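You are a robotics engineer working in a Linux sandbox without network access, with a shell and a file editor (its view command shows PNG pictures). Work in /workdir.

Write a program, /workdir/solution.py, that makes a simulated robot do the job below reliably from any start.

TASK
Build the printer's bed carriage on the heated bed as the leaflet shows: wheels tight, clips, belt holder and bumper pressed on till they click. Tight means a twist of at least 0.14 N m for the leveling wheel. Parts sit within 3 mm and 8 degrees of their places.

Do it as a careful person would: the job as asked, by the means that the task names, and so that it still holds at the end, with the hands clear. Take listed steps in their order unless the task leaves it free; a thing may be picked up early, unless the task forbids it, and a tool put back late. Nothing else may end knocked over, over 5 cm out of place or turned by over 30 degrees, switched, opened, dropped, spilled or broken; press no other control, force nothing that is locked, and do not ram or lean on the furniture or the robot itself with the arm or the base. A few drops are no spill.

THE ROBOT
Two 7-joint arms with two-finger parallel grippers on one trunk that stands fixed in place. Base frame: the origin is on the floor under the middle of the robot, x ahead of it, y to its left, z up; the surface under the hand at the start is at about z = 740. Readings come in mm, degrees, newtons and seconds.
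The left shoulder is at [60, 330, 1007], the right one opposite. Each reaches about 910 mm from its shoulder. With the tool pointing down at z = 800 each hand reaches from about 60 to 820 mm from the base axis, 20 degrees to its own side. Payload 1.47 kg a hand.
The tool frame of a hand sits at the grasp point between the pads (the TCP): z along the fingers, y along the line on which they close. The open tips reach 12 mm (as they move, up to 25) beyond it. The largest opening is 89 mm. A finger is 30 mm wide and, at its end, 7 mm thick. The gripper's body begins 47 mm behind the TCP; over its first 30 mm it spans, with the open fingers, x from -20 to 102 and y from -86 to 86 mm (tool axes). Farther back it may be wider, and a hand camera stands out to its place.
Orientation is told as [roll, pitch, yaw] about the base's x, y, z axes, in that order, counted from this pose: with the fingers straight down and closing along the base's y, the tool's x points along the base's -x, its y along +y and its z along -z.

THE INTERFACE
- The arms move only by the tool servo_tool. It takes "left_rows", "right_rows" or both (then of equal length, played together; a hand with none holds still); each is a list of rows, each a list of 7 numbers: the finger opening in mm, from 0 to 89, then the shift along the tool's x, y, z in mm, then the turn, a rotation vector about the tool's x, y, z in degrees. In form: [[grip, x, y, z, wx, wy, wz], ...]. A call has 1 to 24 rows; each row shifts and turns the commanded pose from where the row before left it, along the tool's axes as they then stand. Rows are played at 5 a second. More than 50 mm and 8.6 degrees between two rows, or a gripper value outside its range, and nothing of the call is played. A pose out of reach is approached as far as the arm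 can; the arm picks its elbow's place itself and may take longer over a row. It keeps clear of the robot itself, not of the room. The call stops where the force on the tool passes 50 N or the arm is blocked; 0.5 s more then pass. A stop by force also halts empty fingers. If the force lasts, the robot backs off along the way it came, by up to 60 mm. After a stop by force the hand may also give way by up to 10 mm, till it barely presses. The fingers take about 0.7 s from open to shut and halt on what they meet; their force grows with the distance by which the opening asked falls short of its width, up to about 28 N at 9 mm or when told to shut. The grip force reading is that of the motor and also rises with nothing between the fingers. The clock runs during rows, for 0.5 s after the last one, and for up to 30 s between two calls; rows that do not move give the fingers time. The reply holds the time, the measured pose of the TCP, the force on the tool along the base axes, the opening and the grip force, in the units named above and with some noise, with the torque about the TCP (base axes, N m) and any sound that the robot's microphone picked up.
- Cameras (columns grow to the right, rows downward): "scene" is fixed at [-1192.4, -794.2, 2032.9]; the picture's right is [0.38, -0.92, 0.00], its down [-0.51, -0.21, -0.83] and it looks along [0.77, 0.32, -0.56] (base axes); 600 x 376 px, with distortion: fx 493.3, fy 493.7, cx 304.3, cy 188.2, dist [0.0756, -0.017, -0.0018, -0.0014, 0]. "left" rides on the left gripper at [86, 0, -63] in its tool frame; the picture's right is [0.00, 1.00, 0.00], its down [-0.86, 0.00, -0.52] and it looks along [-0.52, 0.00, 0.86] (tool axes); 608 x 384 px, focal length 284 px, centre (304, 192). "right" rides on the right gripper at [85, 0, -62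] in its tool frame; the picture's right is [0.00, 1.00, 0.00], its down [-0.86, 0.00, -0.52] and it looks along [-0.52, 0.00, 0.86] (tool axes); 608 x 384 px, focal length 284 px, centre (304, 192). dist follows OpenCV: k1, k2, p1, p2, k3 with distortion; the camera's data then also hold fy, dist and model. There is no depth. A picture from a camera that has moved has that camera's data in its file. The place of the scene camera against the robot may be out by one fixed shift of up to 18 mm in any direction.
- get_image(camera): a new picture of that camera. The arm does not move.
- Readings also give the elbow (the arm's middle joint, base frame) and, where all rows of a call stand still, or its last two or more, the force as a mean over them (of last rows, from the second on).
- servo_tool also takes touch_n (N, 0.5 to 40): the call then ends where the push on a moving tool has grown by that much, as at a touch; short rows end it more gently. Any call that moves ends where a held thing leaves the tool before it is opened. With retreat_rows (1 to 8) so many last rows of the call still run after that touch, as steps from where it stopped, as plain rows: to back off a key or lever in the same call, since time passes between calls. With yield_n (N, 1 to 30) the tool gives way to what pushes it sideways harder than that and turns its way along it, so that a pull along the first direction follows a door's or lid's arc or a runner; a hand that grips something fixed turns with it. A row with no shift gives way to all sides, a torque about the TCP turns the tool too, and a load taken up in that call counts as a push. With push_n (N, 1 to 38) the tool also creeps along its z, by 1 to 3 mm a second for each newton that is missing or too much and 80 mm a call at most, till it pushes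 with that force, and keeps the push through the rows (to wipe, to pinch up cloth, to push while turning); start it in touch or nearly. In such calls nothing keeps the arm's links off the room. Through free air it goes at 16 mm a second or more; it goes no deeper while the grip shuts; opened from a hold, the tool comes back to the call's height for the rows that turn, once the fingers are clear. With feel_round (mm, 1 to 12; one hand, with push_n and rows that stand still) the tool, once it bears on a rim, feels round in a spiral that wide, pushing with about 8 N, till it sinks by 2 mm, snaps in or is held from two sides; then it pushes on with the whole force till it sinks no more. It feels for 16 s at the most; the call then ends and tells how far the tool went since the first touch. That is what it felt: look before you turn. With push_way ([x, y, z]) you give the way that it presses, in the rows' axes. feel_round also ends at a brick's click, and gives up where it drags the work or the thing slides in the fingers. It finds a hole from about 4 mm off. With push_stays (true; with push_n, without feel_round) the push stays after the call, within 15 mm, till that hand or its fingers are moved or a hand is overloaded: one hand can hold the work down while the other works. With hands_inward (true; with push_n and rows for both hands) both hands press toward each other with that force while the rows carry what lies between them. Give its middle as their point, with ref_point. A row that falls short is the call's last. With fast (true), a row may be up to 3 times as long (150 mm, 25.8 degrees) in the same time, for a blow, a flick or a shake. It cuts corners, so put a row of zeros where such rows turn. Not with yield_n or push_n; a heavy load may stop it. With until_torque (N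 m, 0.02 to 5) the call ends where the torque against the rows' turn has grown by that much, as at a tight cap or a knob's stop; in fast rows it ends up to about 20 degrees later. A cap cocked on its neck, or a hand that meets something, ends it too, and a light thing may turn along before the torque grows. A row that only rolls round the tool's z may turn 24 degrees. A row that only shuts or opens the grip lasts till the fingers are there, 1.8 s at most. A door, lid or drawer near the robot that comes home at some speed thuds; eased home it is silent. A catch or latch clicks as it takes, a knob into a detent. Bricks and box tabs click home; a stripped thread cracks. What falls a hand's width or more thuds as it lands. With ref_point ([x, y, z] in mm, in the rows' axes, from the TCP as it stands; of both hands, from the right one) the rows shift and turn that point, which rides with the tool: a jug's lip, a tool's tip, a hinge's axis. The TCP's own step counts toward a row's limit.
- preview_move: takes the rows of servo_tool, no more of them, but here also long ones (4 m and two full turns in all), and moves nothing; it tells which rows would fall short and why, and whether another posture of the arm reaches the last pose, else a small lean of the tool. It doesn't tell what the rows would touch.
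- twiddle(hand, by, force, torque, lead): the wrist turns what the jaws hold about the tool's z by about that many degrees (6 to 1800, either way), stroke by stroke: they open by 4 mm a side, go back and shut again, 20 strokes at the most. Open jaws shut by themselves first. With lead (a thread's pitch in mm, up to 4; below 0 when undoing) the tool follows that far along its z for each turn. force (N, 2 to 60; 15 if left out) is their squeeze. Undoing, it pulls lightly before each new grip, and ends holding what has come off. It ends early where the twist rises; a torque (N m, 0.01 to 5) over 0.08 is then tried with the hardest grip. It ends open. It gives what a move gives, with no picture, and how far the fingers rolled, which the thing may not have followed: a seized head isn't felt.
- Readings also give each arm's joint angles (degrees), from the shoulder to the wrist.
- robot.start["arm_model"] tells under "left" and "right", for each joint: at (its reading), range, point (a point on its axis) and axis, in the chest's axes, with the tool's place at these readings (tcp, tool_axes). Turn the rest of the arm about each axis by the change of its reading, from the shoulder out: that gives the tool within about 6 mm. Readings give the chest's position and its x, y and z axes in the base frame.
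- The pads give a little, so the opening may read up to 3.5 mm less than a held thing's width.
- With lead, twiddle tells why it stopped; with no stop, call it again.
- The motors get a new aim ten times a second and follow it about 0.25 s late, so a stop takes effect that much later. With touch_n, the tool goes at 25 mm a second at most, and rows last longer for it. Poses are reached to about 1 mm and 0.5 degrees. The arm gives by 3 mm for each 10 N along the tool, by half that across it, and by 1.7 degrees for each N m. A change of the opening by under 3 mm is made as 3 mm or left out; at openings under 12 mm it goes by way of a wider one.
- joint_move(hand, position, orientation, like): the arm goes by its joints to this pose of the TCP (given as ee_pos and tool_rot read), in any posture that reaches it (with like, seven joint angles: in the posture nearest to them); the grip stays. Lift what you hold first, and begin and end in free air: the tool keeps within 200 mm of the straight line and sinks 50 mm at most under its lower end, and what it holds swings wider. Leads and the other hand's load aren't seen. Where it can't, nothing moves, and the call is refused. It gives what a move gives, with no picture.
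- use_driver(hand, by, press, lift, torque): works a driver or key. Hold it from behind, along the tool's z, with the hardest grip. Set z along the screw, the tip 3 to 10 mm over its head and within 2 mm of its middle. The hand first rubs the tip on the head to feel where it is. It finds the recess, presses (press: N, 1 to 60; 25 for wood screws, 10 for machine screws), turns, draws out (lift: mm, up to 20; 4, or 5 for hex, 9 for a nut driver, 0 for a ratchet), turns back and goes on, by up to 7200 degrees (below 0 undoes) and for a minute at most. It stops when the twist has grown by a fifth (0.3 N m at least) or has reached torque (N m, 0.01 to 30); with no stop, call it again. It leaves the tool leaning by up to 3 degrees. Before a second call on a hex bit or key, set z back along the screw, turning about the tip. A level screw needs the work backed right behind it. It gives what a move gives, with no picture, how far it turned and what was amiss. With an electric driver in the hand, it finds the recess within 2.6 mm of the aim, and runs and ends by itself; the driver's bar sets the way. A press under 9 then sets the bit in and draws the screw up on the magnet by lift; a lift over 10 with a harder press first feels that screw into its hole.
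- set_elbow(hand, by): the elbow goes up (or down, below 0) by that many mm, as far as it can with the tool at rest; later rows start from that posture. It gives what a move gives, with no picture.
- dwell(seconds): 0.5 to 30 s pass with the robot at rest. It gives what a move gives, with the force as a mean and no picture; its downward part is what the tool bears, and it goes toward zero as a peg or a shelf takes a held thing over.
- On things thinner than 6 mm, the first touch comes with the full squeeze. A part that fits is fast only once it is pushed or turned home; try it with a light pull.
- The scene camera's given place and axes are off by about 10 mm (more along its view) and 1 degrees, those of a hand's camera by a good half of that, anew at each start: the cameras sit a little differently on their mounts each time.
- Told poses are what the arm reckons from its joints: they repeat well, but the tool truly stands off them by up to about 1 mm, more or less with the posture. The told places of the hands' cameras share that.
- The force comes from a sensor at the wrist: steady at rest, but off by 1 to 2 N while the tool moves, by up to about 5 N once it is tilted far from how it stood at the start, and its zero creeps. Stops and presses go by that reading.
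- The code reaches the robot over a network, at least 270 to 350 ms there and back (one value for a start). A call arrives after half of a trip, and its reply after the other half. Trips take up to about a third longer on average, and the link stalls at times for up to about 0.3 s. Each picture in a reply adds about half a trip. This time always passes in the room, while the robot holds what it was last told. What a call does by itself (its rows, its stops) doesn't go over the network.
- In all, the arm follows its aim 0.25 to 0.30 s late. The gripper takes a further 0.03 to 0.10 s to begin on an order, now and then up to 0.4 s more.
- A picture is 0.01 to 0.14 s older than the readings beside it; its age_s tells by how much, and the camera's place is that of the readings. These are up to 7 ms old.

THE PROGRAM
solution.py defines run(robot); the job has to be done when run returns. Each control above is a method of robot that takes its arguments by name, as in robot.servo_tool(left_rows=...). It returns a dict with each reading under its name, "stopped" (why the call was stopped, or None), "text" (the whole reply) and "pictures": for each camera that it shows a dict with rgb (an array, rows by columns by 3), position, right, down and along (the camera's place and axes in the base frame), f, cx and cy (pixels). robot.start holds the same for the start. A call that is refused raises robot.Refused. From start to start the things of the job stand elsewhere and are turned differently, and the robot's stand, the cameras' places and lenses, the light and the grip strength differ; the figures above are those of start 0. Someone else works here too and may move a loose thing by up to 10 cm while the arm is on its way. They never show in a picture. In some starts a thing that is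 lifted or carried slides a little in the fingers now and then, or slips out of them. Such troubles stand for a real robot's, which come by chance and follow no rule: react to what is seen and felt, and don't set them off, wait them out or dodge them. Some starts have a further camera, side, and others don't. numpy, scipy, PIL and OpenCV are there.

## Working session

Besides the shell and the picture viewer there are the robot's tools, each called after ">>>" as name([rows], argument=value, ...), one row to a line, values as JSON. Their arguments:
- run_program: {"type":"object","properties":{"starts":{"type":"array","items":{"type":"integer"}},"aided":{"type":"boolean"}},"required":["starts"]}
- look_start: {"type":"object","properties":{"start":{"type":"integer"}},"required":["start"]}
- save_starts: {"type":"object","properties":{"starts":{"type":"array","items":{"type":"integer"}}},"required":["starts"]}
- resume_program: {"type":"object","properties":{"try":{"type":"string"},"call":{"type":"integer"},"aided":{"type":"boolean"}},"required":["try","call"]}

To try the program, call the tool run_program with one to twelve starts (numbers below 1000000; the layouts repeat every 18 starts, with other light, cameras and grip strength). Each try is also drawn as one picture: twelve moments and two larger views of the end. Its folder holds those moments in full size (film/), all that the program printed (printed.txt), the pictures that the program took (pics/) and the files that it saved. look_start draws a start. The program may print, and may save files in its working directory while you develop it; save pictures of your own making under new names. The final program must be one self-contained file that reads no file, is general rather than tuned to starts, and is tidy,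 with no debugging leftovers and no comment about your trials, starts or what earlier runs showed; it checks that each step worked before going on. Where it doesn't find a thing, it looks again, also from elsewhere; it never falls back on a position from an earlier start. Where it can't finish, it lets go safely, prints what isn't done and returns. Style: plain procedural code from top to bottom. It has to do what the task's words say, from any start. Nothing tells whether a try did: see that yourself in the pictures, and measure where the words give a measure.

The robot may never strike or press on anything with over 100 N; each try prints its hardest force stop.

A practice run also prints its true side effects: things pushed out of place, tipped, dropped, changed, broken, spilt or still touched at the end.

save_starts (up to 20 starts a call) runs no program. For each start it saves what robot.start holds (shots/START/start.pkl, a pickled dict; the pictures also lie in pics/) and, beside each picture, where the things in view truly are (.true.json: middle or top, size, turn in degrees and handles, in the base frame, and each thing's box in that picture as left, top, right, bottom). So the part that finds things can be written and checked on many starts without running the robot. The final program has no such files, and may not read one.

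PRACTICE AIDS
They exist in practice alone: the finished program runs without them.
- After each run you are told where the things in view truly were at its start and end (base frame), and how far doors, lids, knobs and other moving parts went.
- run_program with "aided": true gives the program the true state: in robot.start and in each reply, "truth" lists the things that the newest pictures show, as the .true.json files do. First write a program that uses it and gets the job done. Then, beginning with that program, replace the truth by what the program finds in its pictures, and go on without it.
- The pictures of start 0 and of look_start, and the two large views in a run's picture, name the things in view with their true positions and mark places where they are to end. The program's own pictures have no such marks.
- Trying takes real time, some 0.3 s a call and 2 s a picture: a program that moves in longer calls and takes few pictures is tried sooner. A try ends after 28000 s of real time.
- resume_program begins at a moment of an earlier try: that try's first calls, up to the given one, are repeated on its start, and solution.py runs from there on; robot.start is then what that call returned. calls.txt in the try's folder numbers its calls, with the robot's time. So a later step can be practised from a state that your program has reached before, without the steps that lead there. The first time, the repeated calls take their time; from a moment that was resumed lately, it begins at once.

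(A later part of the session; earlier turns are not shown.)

```bash
cd /workdir; cat src/i_plan.py src/j_handle.py
```

```text
# ---------------------------------------------------------------- choosing how to take a part and where to put it

# Where the pads pinch: the middle, the turn of the closing line from y, the width, and half the face's size.
# Only the first grip leaves the part free to go into its seat.
GRIPS = {"cover": [((11, -32, 8), 90, 20, (10, 8)), ((11, -32.5, 8), 0, 25, (10, 8))],
         "tall spacer": [((0, 0, 9), 0, 16, (4, 9))],
         "short spacer": [((0, 0, 7.5), 0, 16, (4, 7.5))],
         "plate": [((0, 0, 2), 90, 25, (12, 2))],
         "wheel": [((0, 0, 7), 0, 38, (10, 7))],
         "bearing": [((0, 0, 7.5), 90, 24, (6, 6)), ((0, 0, 7.5), 0, 15, (12, 4))],
         "clip": [((0, 0, 11), 0, 30, (8, 11)), ((0, 0, 11), 90, 16, (15, 11))],
         "bumper": [((0, 0, 8), 0, 16, (4, 8))],
         "holder": [((0, 0, 10), 90, 18, (12, 10)), ((0, 0, 5), 0, 30, (9, 5))]}
# How high above a part's underside the finger tips have to stay: where it lies loose, and in its seat.
FLOORS = {"cover": (4.2, 4.2), "tall spacer": (2.5, 2.5), "short spacer": (2.5, 2.5), "plate": (-3, -4),
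          "wheel": (2.5, 2.5), "bearing": (2.5, 7), "clip": (1.5, 6.5), "bumper": (2.5, 4), "holder": (2.5, 4)}
GAP, NARROW_GAP = 13.0, 5.0
RELAY_COST = 3.0


def lean_of(matrix):
    return float(np.degrees(np.arctan2(matrix[2, 0], -matrix[2, 2])))


def alike(kind, place):
    """The poses in which the part looks the same as in this one."""
    rest, period = RESTS[kind][rest_of(kind, place)]
    ground = place @ inverse(resting(kind, rest, (0, 0, 0), 0))
    return np.array([ground @ resting(kind, rest, (0, 0, 0), turn) for turn in range(0, 360, max(period, 15))])


@functools.cache
def grasps(kind, grip, rests, seating):
    """Poses of the tool on the part that suit both rests, each as deep as it may go, and their costs.

    A part that is tipped onto another face may have to be let go a few mm above the table.
    """
    middle, turn, width, half = GRIPS[kind][grip]
    frame, tip = level(*middle, turn), tip_reach(width)
    stands = [resting(kind, RESTS[kind][rest][0], (0, 0, 0), 0) for rest in rests]
    face = carry(frame, list(itertools.product(np.linspace(-1, 1, 9) * half[0], [0], np.linspace(-1, 1, 9) * half[1])))
    backs = np.array(list(itertools.product(range(-14, 15), [0], np.arange(-tip - 8, -tip + 20, 0.5))))
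    falls = (0, 4, 8) if rests[0] != rests[1] and not seating else (0,)
    poses, costs = [], []
    for angle, flip in itertools.product(range(0, 360, 5), (0, 180)):
        turned = frame @ pose(turn=(0, angle, 0)) @ hand_pose((0, 0, 0), flip)
        leans = np.array([lean_of(stand @ turned) for stand in stands])
        if any(abs((stand @ turned)[2, 1]) > 0.1 for stand in stands) or leans.min() < -36 or leans.max() > 66:
            continue
        touched = carry(inverse(turned), face) - backs[:, None]
        shares = (ramp(np.abs(touched[..., 0]), 15, 13) * ramp(touched[..., 2], tip + 0.5, tip - 1.5)).mean(1)
        clear = [np.min([carry(stand @ turned, backs + (15 * side, 0, tip))[:, 2] for side in SIDES], 0) - floor
                 for stand, floor in zip(stands, (FLOORS[kind][0], FLOORS[kind][seating]))]
        for extra, fall in itertools.product((0, 4, 8), falls):
            worth = shares * (clear[0] > extra - 0.01) * (clear[1] > -fall - 0.01)
            best = (worth - 0.004 * np.abs(backs[:, 0]) + 0.0001 * backs[:, 2]).argmax()
            if worth[best] > 0.2 + 0.1 * (seating or fall > 0) and (kind != "plate" or abs(leans[0]) < 21):
                poses.append(turned @ pose(backs[best]))
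                costs.append(2 * max(0, 0.7 - worth[best]) + 0.015 * np.abs(leans).sum() + 0.5 * grip + 0.4 * extra
                             + 0.3 * fall + 0.1 * seating * max(0, abs(leans[1]) - 20))
    return np.array(poses), np.array(costs)


def above_table(tools, width):
    """The poses of the tool, raised where its finger tips would reach the table."""
    tips = tools[..., 2, 3] + tip_reach(width) * tools[..., 2, 2] - 15 * np.abs(tools[..., 2, 0])
    lifted = tools.copy()
    lifted[..., 2, 3] += np.maximum(TABLE + 1.5 - tips, 0)
    return lifted


def grasp_costs(hand, tools, openings, maps):
    """The cost of each of these poses of the tool, higher where such a grasp has failed."""
    flat = tools.reshape(-1, 4, 4)
    costs = strain(hand, flat, openings, maps)
    for failed in cell["failed"]:
        near = np.linalg.norm(flat[:, :3, 3] - failed[:3, 3], axis=1) < 25
        costs += 1.5 * near * ((flat[:, :3, :3] * failed[:3, :3]).sum((1, 2)) > 2.75)
    return costs.reshape(tools.shape[:2])


def best_transfer(part, start, goal, seating, maps):
    """The cheapest way to take a part from one pose to another in a single hold."""
    kind, best = part["kind"], {"cost": np.inf}
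    starts, goals = alike(kind, start), alike(kind, goal)
    for grip, hand in itertools.product(range(1 if seating else len(GRIPS[kind])), HANDS):
        poses, costs = grasps(kind, grip, (rest_of(kind, start), rest_of(kind, goal)), seating)
        if len(poses):
            width = GRIPS[kind][grip][2]
            taking, giving = (grasp_costs(hand, tools, (width + 3, width + GAP), maps)
                              for tools in (starts[:, None] @ poses, above_table(goals[:, None] @ poses, width)))
            costs = costs + taking.min(0) + giving.min(0) + flat_gap(start, goal) / 500 + 0.3 * (hand != cell["busy"])
            k = costs.argmin()
            if costs[k] < best["cost"]:
                best = {"cost": costs[k], "part": part, "hand": hand, "grasp": poses[k], "width": width,
                        "start": starts[taking[:, k].argmin()], "goal": goals[giving[:, k].argmin()],
                        "opening": width + GAP, "seating": seating}
    return best


def relay_spots(without):
    """A few bare spots among the things on the table that both hands reach with ease."""
    spots = VIEW_GRID[::6, ::6].reshape(-1, 3) + TABLE * UP
    spots = spots[(spots[:, :2] @ cell["area"][:, :2].T + cell["area"][:, 2]).max(1) < 0]
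    reaches = np.array([np.linalg.norm((spots - SHOULDERS[hand])[:, :2], axis=1) for hand in HANDS])
    costs = np.abs(reaches - 480).max(0) + 60 * (height_at(height_map(60, without), spots) > TABLE)
    costs[height_at(height_map(42, without), spots) > TABLE] = np.inf
    chosen = []
    while len(chosen) < 7 and np.isfinite(costs.min()):
        chosen.append(spots[costs.argmin()])
        costs[np.linalg.norm(spots - chosen[-1], axis=1) < 80] = np.inf
    return chosen


def best_relay(part, goal, maps):
    """The first leg of the cheapest way to the goal with new holds taken on the table."""
    kind, best = part["kind"], {"cost": np.inf}
    wanted = rest_of(kind, goal)
    others = [rest for rest in range(len(RESTS[kind])) if wanted not in (rest, rest_of(kind, part["place"]))]
    for rest, spot in itertools.product([wanted] + others, relay_spots(part)):
        relays = RELAY_COST if rest == wanted else 2.5 * RELAY_COST
        for yaw in range(0, RESTS[kind][rest][1], 30) if relays < best["cost"] else ():
            between = resting(kind, RESTS[kind][rest][0], spot, yaw)
            first = best_transfer(part, part["place"], between, False, maps)
            if first["cost"] + relays < best["cost"]:
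                onward = goal if rest == wanted else resting(kind, RESTS[kind][wanted][0], spot, yaw)
                cost = first["cost"] + relays + best_transfer(part, between, onward, rest == wanted, maps)["cost"]
                if cost < best["cost"]:
                    best = dict(first, cost=cost)
    return best


def pinches(part):
    """Widths, poses of the tool and costs of all holds from straight above on opposite sides of a part."""
    points = carry(part["place"], part["shape"]["at"])
    for side in range(0, 360, 5):
        frame = hand_pose(middle_of(part), side)
        local = carry(inverse(frame), points)
        (_, left, top), (_, right, bottom) = local.min(0), local.max(0)
        width = right - left
        if width < min(np.ptp(points @ heading(side + turn)) for turn in (85, 95)) + 0.2:
            poses, costs = [], []
            for aside, depth in itertools.product(range(-15, 16, 3), np.arange(top + 4, bottom - 1.5, 2)):
                between = local[(np.abs(local[:, 0] - aside) < 13) & (local[:, 2] < depth), 1]
                if len(between) > 0.12 * len(local) and np.ptp(between) > width - 0.5:
                    poses.append(frame @ pose((aside, (left + right) / 2, depth - tip_reach(width))))
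                    costs.append(4 * (1 - len(between) / len(local)) + width / 10)
            if poses:
                yield width, np.array(poses), np.array(costs)


def best_rescue(part, maps):
    """The cheapest way to get a part that is hemmed in out onto the table, whichever way up."""
    best = {"cost": np.inf}
    foot = (*middle_of(part)[:2], carry(part["place"], part["shape"]["points"])[:, 2].min())
    goals = np.array([level(*spot, yaw) @ shifted(part["place"], np.negative(foot))
                      for spot in relay_spots(part) for yaw in (-45, 0, 45)])
    for (width, tools, costs), hand in itertools.product(pinches(part), HANDS):
        costs = costs + grasp_costs(hand, tools[None], [width + NARROW_GAP], maps)[0]
        if costs.min() < best["cost"]:
            grasp = inverse(part["place"]) @ tools[costs.argmin()]
            giving = strain(hand, goals @ grasp, [width + GAP], maps)
            if np.isfinite(giving.min()):
                best = {"cost": costs.min(), "part": part, "hand": hand, "grasp": grasp, "width": width,
                        "start": part["place"], "goal": goals[giving.argmin()], "opening": width + NARROW_GAP,
                        "seating": False}
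    return best


def askew(part):
    return part["kind"] != "plate" and max(rest[2, :3] @ part["place"][2, :3]
                                           for rest, _ in RESTS[part["kind"]]) < np.cos(np.radians(6))


def plan_next_move(kind, goal):
    """Which part to take toward the goal, with which hand, and how.

    A part that had gone astray comes first; if it lies askew it is put down flat before it is fitted.
    """
    parts = things_that_are("loose", kind)
    maps = [(part, clearance_maps(part)) for part in [part for part in parts if part["examined"]] or parts]
    plans = [best_transfer(part, part["place"], goal, True, each) for part, each in maps if not askew(part)]
    if kind != "plate" and all(plan["cost"] > RELAY_COST + 3 for plan in plans):
        plans += [best_relay(part, goal, each) for part, each in maps]
        if all(np.isinf(plan["cost"]) for plan in plans):
            plans += [best_rescue(part, each) for part, each in maps]
    plan = min(plans, key=lambda plan: plan["cost"])
    if np.isinf(plan["cost"]):
        for part, _ in maps:
            part["doubtful"] = True
        raise Snag(f"no hand can take the {kind}")
    return plan


def turning_range(wheel):
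    """The hand, its grasp and the bearings between which it turns a wheel farthest in one stroke."""
    maps, best = clearance_maps(wheel), (30.0, None)
    for hand, (grasp, cost) in itertools.product(HANDS, zip(*grasps("wheel", 0, (0, 0), True))):
        if -1 < lean_of(grasp) < 16 and grasp[0, 0] > 0 and cost < 1.5:
            sides = outward(hand, wheel["place"][:3, 3]) + np.arange(-130, 131, 5)
            tools = np.array([level(*wheel["place"][:3, 3], side) @ grasp for side in sides])
            ends = np.flatnonzero(np.diff(np.r_[False, strain(hand, tools, (38, 38 + GAP), maps) < 2.9, False]))
            for first, last in zip(sides[ends[::2]], sides[ends[1::2] - 1]):
                worth = last - first - 5 * lean_of(grasp) + 20 * (hand == cell["busy"])
                if worth > best[0]:
                    best = (worth, (hand, grasp, last, first))
    if best[1] is None:
        raise Snag("no hand can turn the wheel")
    return best[1]


def pressing_pose(part):
    """The hand, and the pose in which its shut finger tips stand on top of a part."""
    top = carry(part["place"], part["shape"]["points"][:, 2].max() * UP) + tip_reach(0) * UP
    poses = np.array([hand_pose(top, side) for side in range(0, 360, 15)])
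    maps = clearance_maps(part)
    costs = np.array([strain(hand, poses, [0], maps) + 0.5 * (hand != cell["busy"]) for hand in HANDS])
    if np.isinf(costs.min()):
        raise Snag(f"no hand can press the {part['kind']}")
    hand, k = np.unravel_index(costs.argmin(), costs.shape)
    return HANDS[hand], poses[k]


# ---------------------------------------------------------------- handling the parts

HOVER = 45.0
# How high above its place a part first meets its screw, pin or seat, and where it stops once it is in.
ENTRIES = {"cover": (28, 0), "tall spacer": (28, 0), "short spacer": (25, 0), "plate": (10, 0), "wheel": (6, 3),
           "bearing": (3.5, 0), "clip": (5.5, 1), "bumper": (7.5, 1.7), "holder": (6, 1.7)}
TIGHT = 0.25


def force_on(hand):
    return np.array(reading(hand, "wrist_force"))


def hold_still(hand, rows=3, **options):
    return play(hand, [cell["aim"][hand]] * rows, **options)


def touch_down(hand, goal, stride=1.0, force=4.0):
    """Go down to the goal or to a touch; returns the height that is left."""
    move(hand, goal, stride=stride, touch_n=force)
    return tool(hand)[2, 3] - goal[2, 3]


def reach_down(hand, goal):
    """Lower the open fingers round a part."""
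    settle(hand, raised(goal, 22), 0.6)
    if touch_down(hand, goal, 2.5, 6) > 2.5:
        raise Snag("a finger met something")
    settle(hand, goal, 0.6)


def ease(hand, unloaded):
    """Give way until nothing pushes on the tool."""
    for _ in range(8):
        load = force_on(hand) - unloaded
        if length(load) < 2.5:
            break
        move(hand, shifted(cell["aim"][hand], load * (0.15, 0.15, 0.3)))
    cell["aim"][hand] = tool(hand)


def measure(picture, thing, spread):
    """The pose of a thing as the picture shows it close to where it is thought to be, or None.

    The spread tells how far it may be off sideways, in height and in its turn.
    """
    kind, (aside, height, turn) = thing["kind"], spread
    others = [(other["shape"]["bodies"], other["place"]) for other in things_that_are("fitted") if other is not thing]
    picture = dict(picture, blockers=picture["blockers"] + others)
    turns = kind not in RESTS or RESTS[kind][rest_of(kind, thing["place"])][1] > 1
    place, share = fit([picture], thing["shape"], thing["place"], (aside, aside, height, 0, 0, turn * turns))
    if kind not in COLOURS:
        return place if share > 0.35 else None
    drawn = silhouette(picture, thing["shape"], place) * open_pixels(picture)
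    colour = share_of(part_colours(picture)[COLOURS[kind]], drawn)
    if COLOURS[kind] == "grey":
        return place if colour > 0.25 and share > 0.42 else None
    return place if colour > 0.1 and share > 0.25 else None


def check_width(hand, width):
    if not -6 < reading(hand, "width") - width < 3:
        raise Snag(f"the {hand} hand does not hold the part")


def pick(plan):
    """Look at the part from close by and take hold of it."""
    part, hand, grasp, width, opening = (plan[key] for key in ("part", "hand", "grasp", "width", "opening"))
    part["place"] = plan["start"]
    travel(hand, raised(part["place"] @ grasp, HOVER), opening)
    picture = take_picture(hand)
    place = measure(picture, part, (3, 0.1, 2 if part["kind"] == "plate" else 5))
    if place is None:
        lose(part)
        raise Snag(f"the {part['kind']} is not where it was")
    part.update(place=place, quality=2.0)
    note_parts(picture)
    part["quality"] = 0.0
    goal = place @ grasp
    if np.isinf(strain(hand, goal[None], (width + 3, max(opening - 3, width + 3)), clearance_maps(part))[0]):
        raise Snag(f"no room for the fingers at the {part['kind']}")
    try:
        reach_down(hand, goal)
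        if not set_grip(hand, 0):
            raise Snag("a finger met something")
        check_width(hand, width)
    except Snag:
        lose(part)
        raise
    middle = np.array(GRIPS[part["kind"]][0][0])
    shift = carry(inverse(tool(hand)) @ place, middle) - carry(inverse(grasp), middle)
    forget(part)
    cell["held"] = dict(part, hand=hand, width=width, grasp=shifted(inverse(grasp), shift * (1, 0, 1)))


def let_go(hand, place, state):
    """Open the fingers and lift them off; returns the part."""
    check_width(hand, cell["held"]["width"])
    held, cell["held"] = cell["held"], None
    part = new_thing(held["kind"], place, state, doubtful=held["examined"])
    set_grip(hand, held["width"] + GAP - 3)
    move(hand, raised(cell["aim"][hand], 20), stride=5)
    move(hand, raised(cell["aim"][hand], HOVER - 20))
    return part


def set_down(place):
    """Put the held part down loose."""
    hand = cell["held"]["hand"]
    goal = above_table(place @ inverse(cell["held"]["grasp"]), cell["held"]["width"])
    follow(hand, raised(goal, 25))
    settle(hand, raised(goal, 25), 0.8)
    unloaded = force_on(hand)
    if touch_down(hand, raised(goal, 7), 2.5, 5) < 2:
        touch_down(hand, raised(goal, -4), 1.0, 3)
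    ease(hand, unloaded)
    return let_go(hand, place, "loose")


def enter(hand, goal, rim, rest):
    """Lower the held part onto its screw, pin or seat and feel for the way in; true if it went in."""
    unloaded = force_on(hand)
    settle(hand, raised(goal, rim + 7), 0.3)
    touch_down(hand, raised(goal, rest - 3))
    check_width(hand, cell["held"]["width"])
    if tool(hand)[2, 3] - goal[2, 3] > rest + min(2.0, 0.35 * (rim - rest)):
        hold_still(hand, push_n=6, feel_round=4, push_way=(-goal[2, :3]).tolist())
    inside = tool(hand)[2, 3] - goal[2, 3] < (rim + rest) / 2 + 0.2 and flat_gap(tool(hand), goal) < 7
    ease(hand, unloaded)
    return inside


def seat(base, offset):
    """Put the held part in its place on the bed or the plate; returns the part."""
    held = cell["held"]
    hand, (rim, rest) = held["hand"], ENTRIES[held["kind"]]
    follow(hand, raised(base["place"] @ offset @ inverse(held["grasp"]), rim + 12))
    cell["clicked"] = False
    for _ in range(2):
        check_width(hand, held["width"])
        picture = take_picture(hand)
        picture["blockers"].append((held["shape"]["bodies"], tool(hand) @ held["grasp"]))
        place = measure(picture, base, (1.5, 0.05, 0.3))
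        if place is not None:
            base["place"] = place
        if enter(hand, base["place"] @ offset @ inverse(held["grasp"]), rim, rest):
            return let_go(hand, base["place"] @ offset, "fitted")
        move(hand, raised(cell["aim"][hand], 12), stride=4)
    raise Snag(f"the {held['kind']} does not go in")


def check_place(part):
    """Make sure by sight that a part sits in its place, if need be from several sides."""
    hand = cell["busy"]
    for twist in (None, 0, 70, -70):
        picture = take_picture(hand) if twist is None else look_at(hand, middle_of(part), 160, twist, 20)
        if measure(picture, part, (1.2, 1.5, 0.5)) is not None:
            return
    lose(part)
    raise Snag(f"the {part['kind']} is not in its place")


def mean_twist(hand, poses):
    """Play the poses, stand still, and tell the torque about the upright."""
    play(hand, poses + [poses[-1]] * 2)
    return reading(hand, "torque")[2]


def tighten(wheel):
    """Screw a wheel down, stroke by stroke, until it resists with the torque that counts as tight."""
    hand, grasp, first, last = turning_range(wheel)
    centre = wheel["place"][:3, 3] + UP

    def arc(start, end, step):
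        return [level(*centre, side) @ grasp for side in np.linspace(start, end, int(abs(end - start) / step) + 2)[1:]]

    travel(hand, raised(level(*centre, first) @ grasp, 25), 38 + GAP)
    reach_down(hand, level(*centre, first) @ grasp)
    turned = 0
    while turned < 3000:
        unloaded, zero = force_on(hand), reading(hand, "torque")[2]
        set_grip(hand, 0)
        check_width(hand, 38)
        centre += 0.08 * (force_on(hand) - unloaded) * (1, 1, 0)
        side, twist = last, 0.0
        if not play(hand, arc(first, last, 8.3), until_torque=0.1):
            side = first - (first - bearing_of((tool(hand) @ inverse(grasp))[:3, 0]) + 20) % 360 + 20
            while twist < TIGHT and side > last - 10:
                side -= 3
                twist = mean_twist(hand, [level(*centre, side) @ grasp]) - zero
        loaded = force_on(hand)
        set_grip(hand, 38 + GAP)
        if twist >= TIGHT:
            move(hand, raised(cell["aim"][hand], HOVER), stride=10)
            return
        centre += 0.08 * (loaded - force_on(hand)) * (1, 1, 0)
        turned += first - side
        play(hand, arc(side, first, 22), fast=True)
    raise Snag("the wheel does not get tight")


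def press(part):
    """Press a part straight down with the shut finger tips until it clicks."""
    hand, goal = pressing_pose(part)
    travel(hand, raised(goal, 25), 0)
    settle(hand, raised(goal, 10), 0.5)
    unloaded = force_on(hand)
    touch_down(hand, raised(goal, -3))
    if tool(hand)[2, 3] < goal[2, 3] + 4.5:
        for _ in range(24):
            load = force_on(hand) - unloaded
            if cell["clicked"] or load[2] > 42 or tool(hand)[2, 3] < goal[2, 3] - 5:
                break
            step = load * (0.12, 0.12, 0) - UP * np.clip(0.25 * (45 - load[2]), 1, 3)
            if not move(hand, shifted(cell["aim"][hand], step)):
                break
    move(hand, raised(goal, 30), stride=8)
    if not cell["clicked"]:
        part.update(state="loose", doubtful=True)
        raise Snag(f"the {part['kind']} does not click")
```

```bash
cd /workdir; cat src/e_arms.py src/f_look.py
```

```text
# ---------------------------------------------------------------- what stands where, and where a hand fits

SHOULDERS = {"left": np.array([60.0, 330.0, 1007.0]), "right": np.array([60.0, -330.0, 1007.0])}
UPPER_ARM, FOREARM, WRIST_OFFSET, HAND_LENGTH = 297.7, 351.2, 76.0, 247.0
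FINGERS_DOWN = pose(turn=(180, 0, 0))
WIDE_OPEN = 89.0
FINGER = model([box((-15, 15), (0, 7), (-12, 0)), box((-15, 15), (0, 13), (-50, -12))], (), 3.0)
LINKAGE = model([body([(x, y, z) for x in (-10, 10) for y, z in ((0, -47), (13, -47), (46, -72), (30, -95))])],
                (), 12.0)
PALM = model([box((-25, 25), (-50, 50), (-90, -44)), box((-37, 37), (-48, 48), (-200, -90)),
              box((-56, -30), (-16, 16), (-118, -84)), box((76, 108), (-16, 16), (-98, -56))], (), 14.0)
MAP_CORNER, MAP_SIZE = np.array([0, -900]), (1300, 1800)
cell = {}


class Snag(Exception):
    """A step went wrong in a way that calls for a new look and a new try."""


def new_thing(kind, place, state, **more):
    thing = {"kind": kind, "shape": SHAPES.get(kind), "place": place, "state": state, "quality": 0.0,
             "doubtful": False, "examined": False, **more}
    cell["things"].append(thing)
    return thing


def forget(thing):
    cell["things"] = [other for other in cell["things"] if other is not thing]


def things_that_are(state, kind=None):
    return [thing for thing in cell["things"] if thing["state"] == state and kind in (None, thing["kind"])]


def only(kind):
    return next(thing for thing in cell["things"] if thing["kind"] == kind)


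def middle_of(thing):
    points = thing["shape"]["points"]
    return carry(thing["place"], (points.min(0) + points.max(0)) / 2)


def lose(thing):
    """Drop a thing that is not as it was thought to be, and keep its place in mind for a new look."""
    forget(thing)
    cell["lost"].append(middle_of(thing))
    cell["vain"].append(middle_of(thing))


def height_map(margin, without=None):
    """The top of everything on the table, mm by mm, grown sideways by the margin.

    The back of the table, beyond the farthest of the job's things, counts as cluttered.
    """
    heights = np.full(MAP_SIZE, TABLE, np.float32)
    solids = [carry(thing["place"], each["points"]) for thing in cell["things"] if thing is not without
              for each in thing["shape"]["bodies"]]
    for points in sorted(solids, key=lambda points: points[:, 2].max()):
        outline = cv2.convexHull(np.round(4 * (points[:, :2] - MAP_CORNER)[:, ::-1]).astype(np.int32))
        cv2.fillConvexPoly(heights, outline, points[:, 2].max(), shift=2)
        cv2.polylines(heights, [outline], True, points[:, 2].max(), int(2 * margin), shift=2)
    backs = [carry(thing["place"], thing["shape"]["points"])[:, 0].max() for thing in cell["things"]
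             if thing["kind"] != "leaflet"]
    clutter = int(max(backs, default=MAP_SIZE[0]) + 70 - margin)
    heights[clutter:] = np.maximum(heights[clutter:], TABLE + 70)
    return heights


def height_at(heights, points):
    cells = np.round(points[..., :2] - MAP_CORNER).astype(int).clip(0, np.array(MAP_SIZE) - 1)
    return heights[cells[..., 0], cells[..., 1]]


def headroom(heights, poses, points):
    """For each pose, how far the points that ride with it stay above the map."""
    world = points.astype(np.float32) @ poses[:, :3, :3].transpose(0, 2, 1) + poses[:, None, :3, 3]
    return (world[..., 2] - height_at(heights, world)).min(1)


def tip_reach(opening):
    """How far the finger tips stand beyond the TCP."""
    return 25.0 - 12.8 * ((opening - 18) / 71) ** 2


def on_both_fingers(points, opening):
    return np.vstack([(points + (0, opening / 2, tip_reach(opening))) * (1, side, 1) for side in SIDES])


def hand_points(opening):
    return np.vstack([PALM["at"], on_both_fingers(LINKAGE["at"], opening)])


def wrists_of(hand, poses):
    """The middle of the wrist, and the twist of the last joint, for each pose."""
    axis = poses[:, :3, 2]
    flange = poses[:, :3, 3] - HAND_LENGTH * axis
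    away = (flange - SHOULDERS[hand]) * (1, 1, 0)
    away /= np.linalg.norm(away, axis=1, keepdims=True)
    away -= ((away * axis).sum(1) / (1 - axis[:, 2]))[:, None] * (axis - UP)
    twists = np.arctan2((away * poses[:, :3, 1]).sum(1), (away * poses[:, :3, 0]).sum(1))
    return flange - WRIST_OFFSET * away, np.degrees(twists)


def arm_strain(hand, poses):
    """How awkward each pose, and the place above it, is for the arm: endless if out of reach."""
    wrists, twists = wrists_of(hand, poses)
    spans = [np.linalg.norm(wrists + lift * UP - SHOULDERS[hand], axis=1) for lift in (0, 50)]
    near, far = np.min(spans, 0), np.max(spans, 0)
    idle = other_hand(hand)
    apart = np.min([np.linalg.norm((poses[:, :3, 3] - back * poses[:, :3, 2] - spot)[:, :2], axis=1)
                    for back in (0, HAND_LENGTH + 40) for spot in (SHOULDERS[idle], parking(idle)[:3, 3])], 0)
    cost = (np.maximum(far - 620, 0) / 15 + np.maximum(210 - near, 0) / 30 + np.maximum(380 - apart, 0) / 40
            + np.maximum(np.abs(twists) - 100, 0) / 30 + np.abs(twists) / 500)
    return np.where((far < 644) & (near > 148) & (apart > 280) & (np.abs(twists) < 165) & (wrists[:, 0] > 90),
                    cost, np.inf)


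def clearance_maps(without=None):
    return {margin: height_map(margin, without) for margin in (1, 5, 10, 22)}


def strain(hand, poses, openings, maps):
    """The arm's strain plus a cost for passing close to things: endless where the hand does not fit."""
    cost = arm_strain(hand, poses)
    chosen = np.flatnonzero(np.isfinite(cost))
    poses = poses[chosen]
    fingers = np.vstack([on_both_fingers(FINGER["at"], opening) for opening in openings])
    bulk = hand_points(max(openings))
    wrists = wrists_of(hand, poses)[0]
    fits = ((headroom(maps[1], poses, fingers) > 0.8) & (headroom(maps[10], poses, bulk) > 7)
            & (wrists[:, 2] - height_at(maps[22], wrists) > 70))
    tight = 1.5 * (headroom(maps[5], poses, fingers) < 0.8) + 1.5 * (headroom(maps[22], poses, bulk) < 14)
    cost[chosen] += np.where(fits, tight, np.inf)
    return cost


# ---------------------------------------------------------------- moving the arms

def order(control, **arguments):
    try:
        cell["reply"] = getattr(cell["robot"], control)(**arguments)
    except cell["robot"].Refused as refusal:
        raise Snag(f"the robot refused: {refusal}") from refusal
    cell["clicked"] |= "heard: snap" in cell["reply"]["text"]
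    return cell["reply"]


def reading(hand, name):
    return cell["reply"][f"{hand}_{name}"]


def tool(hand):
    matrix = pose(reading(hand, "ee_pos"))
    turned = Rotation.from_euler("xyz", reading(hand, "tool_rot"), degrees=True).as_matrix()
    matrix[:3, :3] = turned @ np.diag([-1, 1, -1])
    return matrix


def hand_pose(position, side, lean=0.0):
    """The tool with its camera toward the bearing side; a lean above 0 lifts the camera."""
    return level(*position, side) @ pose(turn=(0, -lean, 0)) @ FINGERS_DOWN


def sign_of(hand):
    return float(np.sign(SHOULDERS[hand][1]))


def other_hand(hand):
    return HANDS[hand == "left"]


def outward(hand, position):
    return bearing_of(np.asarray(position)[:2] - SHOULDERS[hand][:2])


def tilt_and_side(matrix):
    """The turn that tilts the tool from straight down, and its camera's bearing before that."""
    tilt = turn_between(-UP, matrix[:3, 2])
    return tilt, bearing_of(pose(turn=-tilt)[:3, :3] @ matrix[:3, 0])


def wrist_twist(hand, matrix):
    return float(wrists_of(hand, matrix[None])[1][0])


def line_between(start, goal, stride, spins=0):
    """Poses along the straight line, with so many whole turns added to the shortest one."""
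    tilts, sides = zip(tilt_and_side(start), tilt_and_side(goal))
    swing = wrap(sides[1] - sides[0]) + 360 * spins
    way = goal[:3, 3] - start[:3, 3]
    count = int(max(length(way) / stride, (length(tilts[1] - tilts[0]) + abs(swing)) / 8.3)) + 1
    return [pose(start[:3, 3] + k * way, tilts[0] + k * (tilts[1] - tilts[0]))
            @ hand_pose((0, 0, 0), sides[0] + k * swing) for k in np.arange(1, count + 1) / count]


def play(hand, poses, grip=None, **options):
    """Send the hand through closely spaced poses; true if it got to the last."""
    if grip is not None:
        cell["grip"][hand] = float(np.clip(grip, 0, WIDE_OPEN))
    steps = [inverse(one) @ other for one, other in zip([cell["aim"][hand], *poses], poses)]
    rows = [[float(value) for value in (cell["grip"][hand], *step[:3, 3], *turn_of(step))] for step in steps]
    for first in range(0, len(rows), 24):
        reply = order("servo_tool", **{f"{hand}_rows": rows[first:first + 24]}, **options)
        if reply["stopped"] or "out of reach" in reply["text"]:
            cell["aim"][hand] = tool(hand)
            return False
    cell["aim"][hand] = poses[-1]
    return True


def lines_through(start, goals, stride):
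    poses = [start]
    for goal in goals:
        poses += line_between(poses[-1], goal, stride)
    return poses[1:]


def move(hand, *goals, stride=45.0, **options):
    return play(hand, lines_through(cell["aim"][hand], goals, stride), **options)


def set_grip(hand, opening):
    return move(hand, cell["aim"][hand], grip=opening)


def settle(hand, goal, within=0.5):
    """Go to the goal and correct the aim until the measured pose meets it."""
    move(hand, goal)
    for _ in range(3):
        miss = inverse(tool(hand)) @ goal
        if flat_gap(tool(hand), goal) < within and length(miss[:3, 3]) < 0.9 and length(turn_of(miss)) < within + 0.15:
            break
        move(hand, cell["aim"][hand] @ pose(0.85 * miss[:3, 3], 0.7 * turn_of(miss)))
    cell["aim"][hand] = goal


def upright_posture(hand, matrix):
    """Joint angles for a tool that points straight down, with the elbow up."""
    out = length(matrix[:2, 3] - SHOULDERS[hand][:2]) - WRIST_OFFSET
    up = matrix[2, 3] + HAND_LENGTH - SHOULDERS[hand][2]
    span, slope = np.hypot(out, up), np.degrees(np.arctan2(out, up))
    upper, fore = (np.degrees(np.arccos(np.clip((one ** 2 + span ** 2 - other ** 2) / (2 * one * span), -1, 1)))
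                   for one, other in ((UPPER_ARM, FOREARM), (FOREARM, UPPER_ARM)))
    shoulder = slope - upper - 10.2
    elbow = slope + fore + 12.8 - shoulder
    return [float(angle) for angle in (-sign_of(hand) * outward(hand, matrix[:3, 3]), shoulder, 0, elbow, 0,
                                       180 - shoulder - elbow, sign_of(hand) * wrist_twist(hand, matrix))]


def straighten(hand, goal):
    """Turn the hand to the goal by the joints, which also puts the elbow up."""
    order("joint_move", hand=hand, position=goal[:3, 3].tolist(), like=upright_posture(hand, goal),
          orientation=[0.0, 0.0, float(wrap(bearing_of(goal[:3, 0]) + 180))])
    cell["aim"][hand] = tool(hand)


def calmed(matrix):
    """The pose with its tilt cut down to one at which the wrist spins safely."""
    tilt, side = tilt_and_side(matrix)
    return pose(matrix[:3, 3], tilt * min(1, 35 / max(length(tilt), 1))) @ hand_pose((0, 0, 0), side)


def route(hand, goal):
    """Poses to the goal that spin the wrist within its range and pass low over all that is in the way."""
    start = cell["aim"][hand]
    twist = sign_of(hand) * reading(hand, "joint angles")[6]
    twist += wrap(wrist_twist(hand, start) - twist)
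    swing = wrist_twist(hand, goal) - twist + outward(hand, goal[:3, 3]) - outward(hand, start[:3, 3])
    spins = round((swing - wrap(tilt_and_side(goal)[1] - tilt_and_side(start)[1])) / 360)
    poses = np.array([start, *line_between(start, calmed(start), 40),
                      *line_between(calmed(start), calmed(goal), 40, spins), *line_between(calmed(goal), goal, 40)])
    points = [hand_points(cell["grip"][hand]), on_both_fingers(FINGER["points"], reading(hand, "width"))]
    if cell["held"]:
        points.append(carry(cell["held"]["grasp"], cell["held"]["shape"]["at"][::5]))
    heights = np.maximum(height_map(25), TABLE + 18)
    offsets = wrists_of(hand, poses)[0] - SHOULDERS[hand]
    spans = np.linalg.norm(offsets[:, :2], axis=1)
    within_reach = spans.clip(160, np.sqrt(644 ** 2 - offsets[:, 2] ** 2))
    poses[1:, :2, 3] += (offsets[:, :2] * (within_reach / spans - 1)[:, None])[1:]
    rises = maximum_filter1d(np.maximum(12 - headroom(heights, poses, np.vstack(points)), 0), 3)
    return lines_through(start, [raised(each, rise) for each, rise in zip(poses, rises)] + [goal],
                         30 if cell["held"] else 48)


def follow(hand, goal, grip=None):
    if not play(hand, route(hand, goal), grip):
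        raise Snag(f"the {hand} hand was stopped on its way")


def waypoint(hand, matrix):
    """An upright pose near this one, high, within easy reach and well short of the leaflet."""
    spot = np.array([*matrix[:2, 3], np.clip(matrix[2, 3], 900, 1000)])
    for leaflet in things_that_are("fixed", "leaflet"):
        spot -= max(0, carry(inverse(leaflet["place"]), spot)[0] + 90) * leaflet["place"][:3, 0]
    away = outward(hand, spot)
    spot[:2] = (SHOULDERS[hand] + np.clip(length((spot - SHOULDERS[hand])[:2]), 280, 600) * heading(away))[:2]
    return hand_pose(spot, away + np.clip(wrist_twist(hand, matrix), -150, 150))


def go_empty(hand, goal, grip):
    """Take an empty hand to a pose; on a long way, or if the elbow has wandered, by the joints."""
    misfit = np.abs(np.array(reading(hand, "joint angles")) - upright_posture(hand, waypoint(hand, goal)))
    if misfit[[0, 2]].max() > 45 or misfit[6] > 120:
        follow(hand, waypoint(hand, cell["aim"][hand]))
        straighten(hand, waypoint(hand, goal))
    follow(hand, goal, grip)


def parking(hand):
    return hand_pose((300, sign_of(hand) * 560, 1000), sign_of(hand) * 45)


def park(hand):
    if flat_gap(tool(hand), parking(hand)) > 20:
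        go_empty(hand, parking(hand), WIDE_OPEN)


def travel(hand, goal, grip):
    """Take an empty hand to a pose in free air, with the other one out of its way."""
    park(other_hand(hand))
    cell["busy"] = hand
    go_empty(hand, goal, grip)


# ---------------------------------------------------------------- taking pictures

def take_picture(hand):
    shot = cell["robot"].get_image(camera=hand)["pictures"][hand]
    rgb = np.asarray(shot["rgb"])
    opening = reading(hand, "width")
    fingers = both_sides((-15, 15), (opening / 2, opening / 2 + 14), (-60, tip_reach(opening)))
    return {"rgb": rgb, "smooth": cv2.GaussianBlur(rgb.astype(np.float32), (0, 0), 0.6), "f": shot["f"],
            "centre": np.array([shot["cx"], shot["cy"]]) - 0.5, "hand": hand, "tool": tool(hand),
            "camera": tool(hand) @ cell["mount"][hand], "blockers": [(fingers, tool(hand))]}


def told_mount(hand):
    shot = cell["robot"].start["pictures"][hand]
    camera = pose(shot["position"])
    camera[:3, :3] = Rotation.from_matrix(np.array([shot["right"], shot["down"], shot["along"]]).T).as_matrix()
    return inverse(tool(hand)) @ camera


def viewpoint(hand, target, distance, side, lean):
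    """The tool's pose from which its camera looks straight at the target."""
    turned = hand_pose((0, 0, 0), side, lean)
    return shifted(turned, np.asarray(target) - carry(turned @ cell["mount"][hand], (0, 0, distance)))


def nearer_hand(position):
    return "left" if position[1] > 0 else "right"


def look_at(hand, target, distance, twist=0, lean=40):
    """A picture of the target from the free place that is nearest to the one asked for."""
    options = np.array(list(itertools.product(range(-135, 136, 15), range(-10, 61, 10))))
    poses = np.array([viewpoint(hand, target, distance, outward(hand, target) + option[0], option[1])
                      for option in options])
    costs = strain(hand, poses, [WIDE_OPEN], clearance_maps()) + np.abs(options - (twist, lean)) @ (0.05, 0.1)
    if np.isinf(costs.min()):
        raise Snag("no place to look from")
    travel(hand, poses[costs.argmin()], WIDE_OPEN)
    return take_picture(hand)


def mount_misses(change, mount, bed, sightings):
    """How far the bed's marks fall from where they were seen, with mount and bed changed."""
    mount = mount @ pose(change[:3], change[3:6])
    bed = bed @ level(*change[6:8], 0, change[8])
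    misses = [(project(dict(picture, camera=picture["tool"] @ mount), carry(bed, marks)) - pixels).ravel()
              for picture, marks, pixels in sightings]
    return np.concatenate(misses + [change[:3] / 10, change[3:6]])


def calibrate(pictures, mount, bed):
    """The camera's true mount and the bed's pose, from several pictures of the bed."""
    marks = np.array(list(itertools.product((-100, 0, 100), (-100, 0, 100), [0])), float)
    for spread in ((8, 8, 8, 0.5, 0.5, 1), (2, 2, 2, 0.3, 0.3, 0.4), (1, 1, 1, 0.2, 0.2, 0.2)):
        sightings = []
        for picture in pictures:
            picture["camera"] = picture["tool"] @ mount
            place, share = fit([picture], SHAPES["bed"], bed, spread)
            pixels = project(picture, carry(place, marks))
            inside = (np.abs(pixels - picture["centre"]) < picture["centre"] + 30).all(1)
            if share > 0.4:
                sightings.append((picture, marks[inside], pixels[inside]))
        solved = least_squares(mount_misses, np.zeros(9), loss="soft_l1", f_scale=0.5, args=(mount, bed, sightings))
        mount, bed = mount @ pose(solved.x[:3], solved.x[3:6]), bed @ level(*solved.x[6:8], 0, solved.x[8])
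    return mount, bed
```

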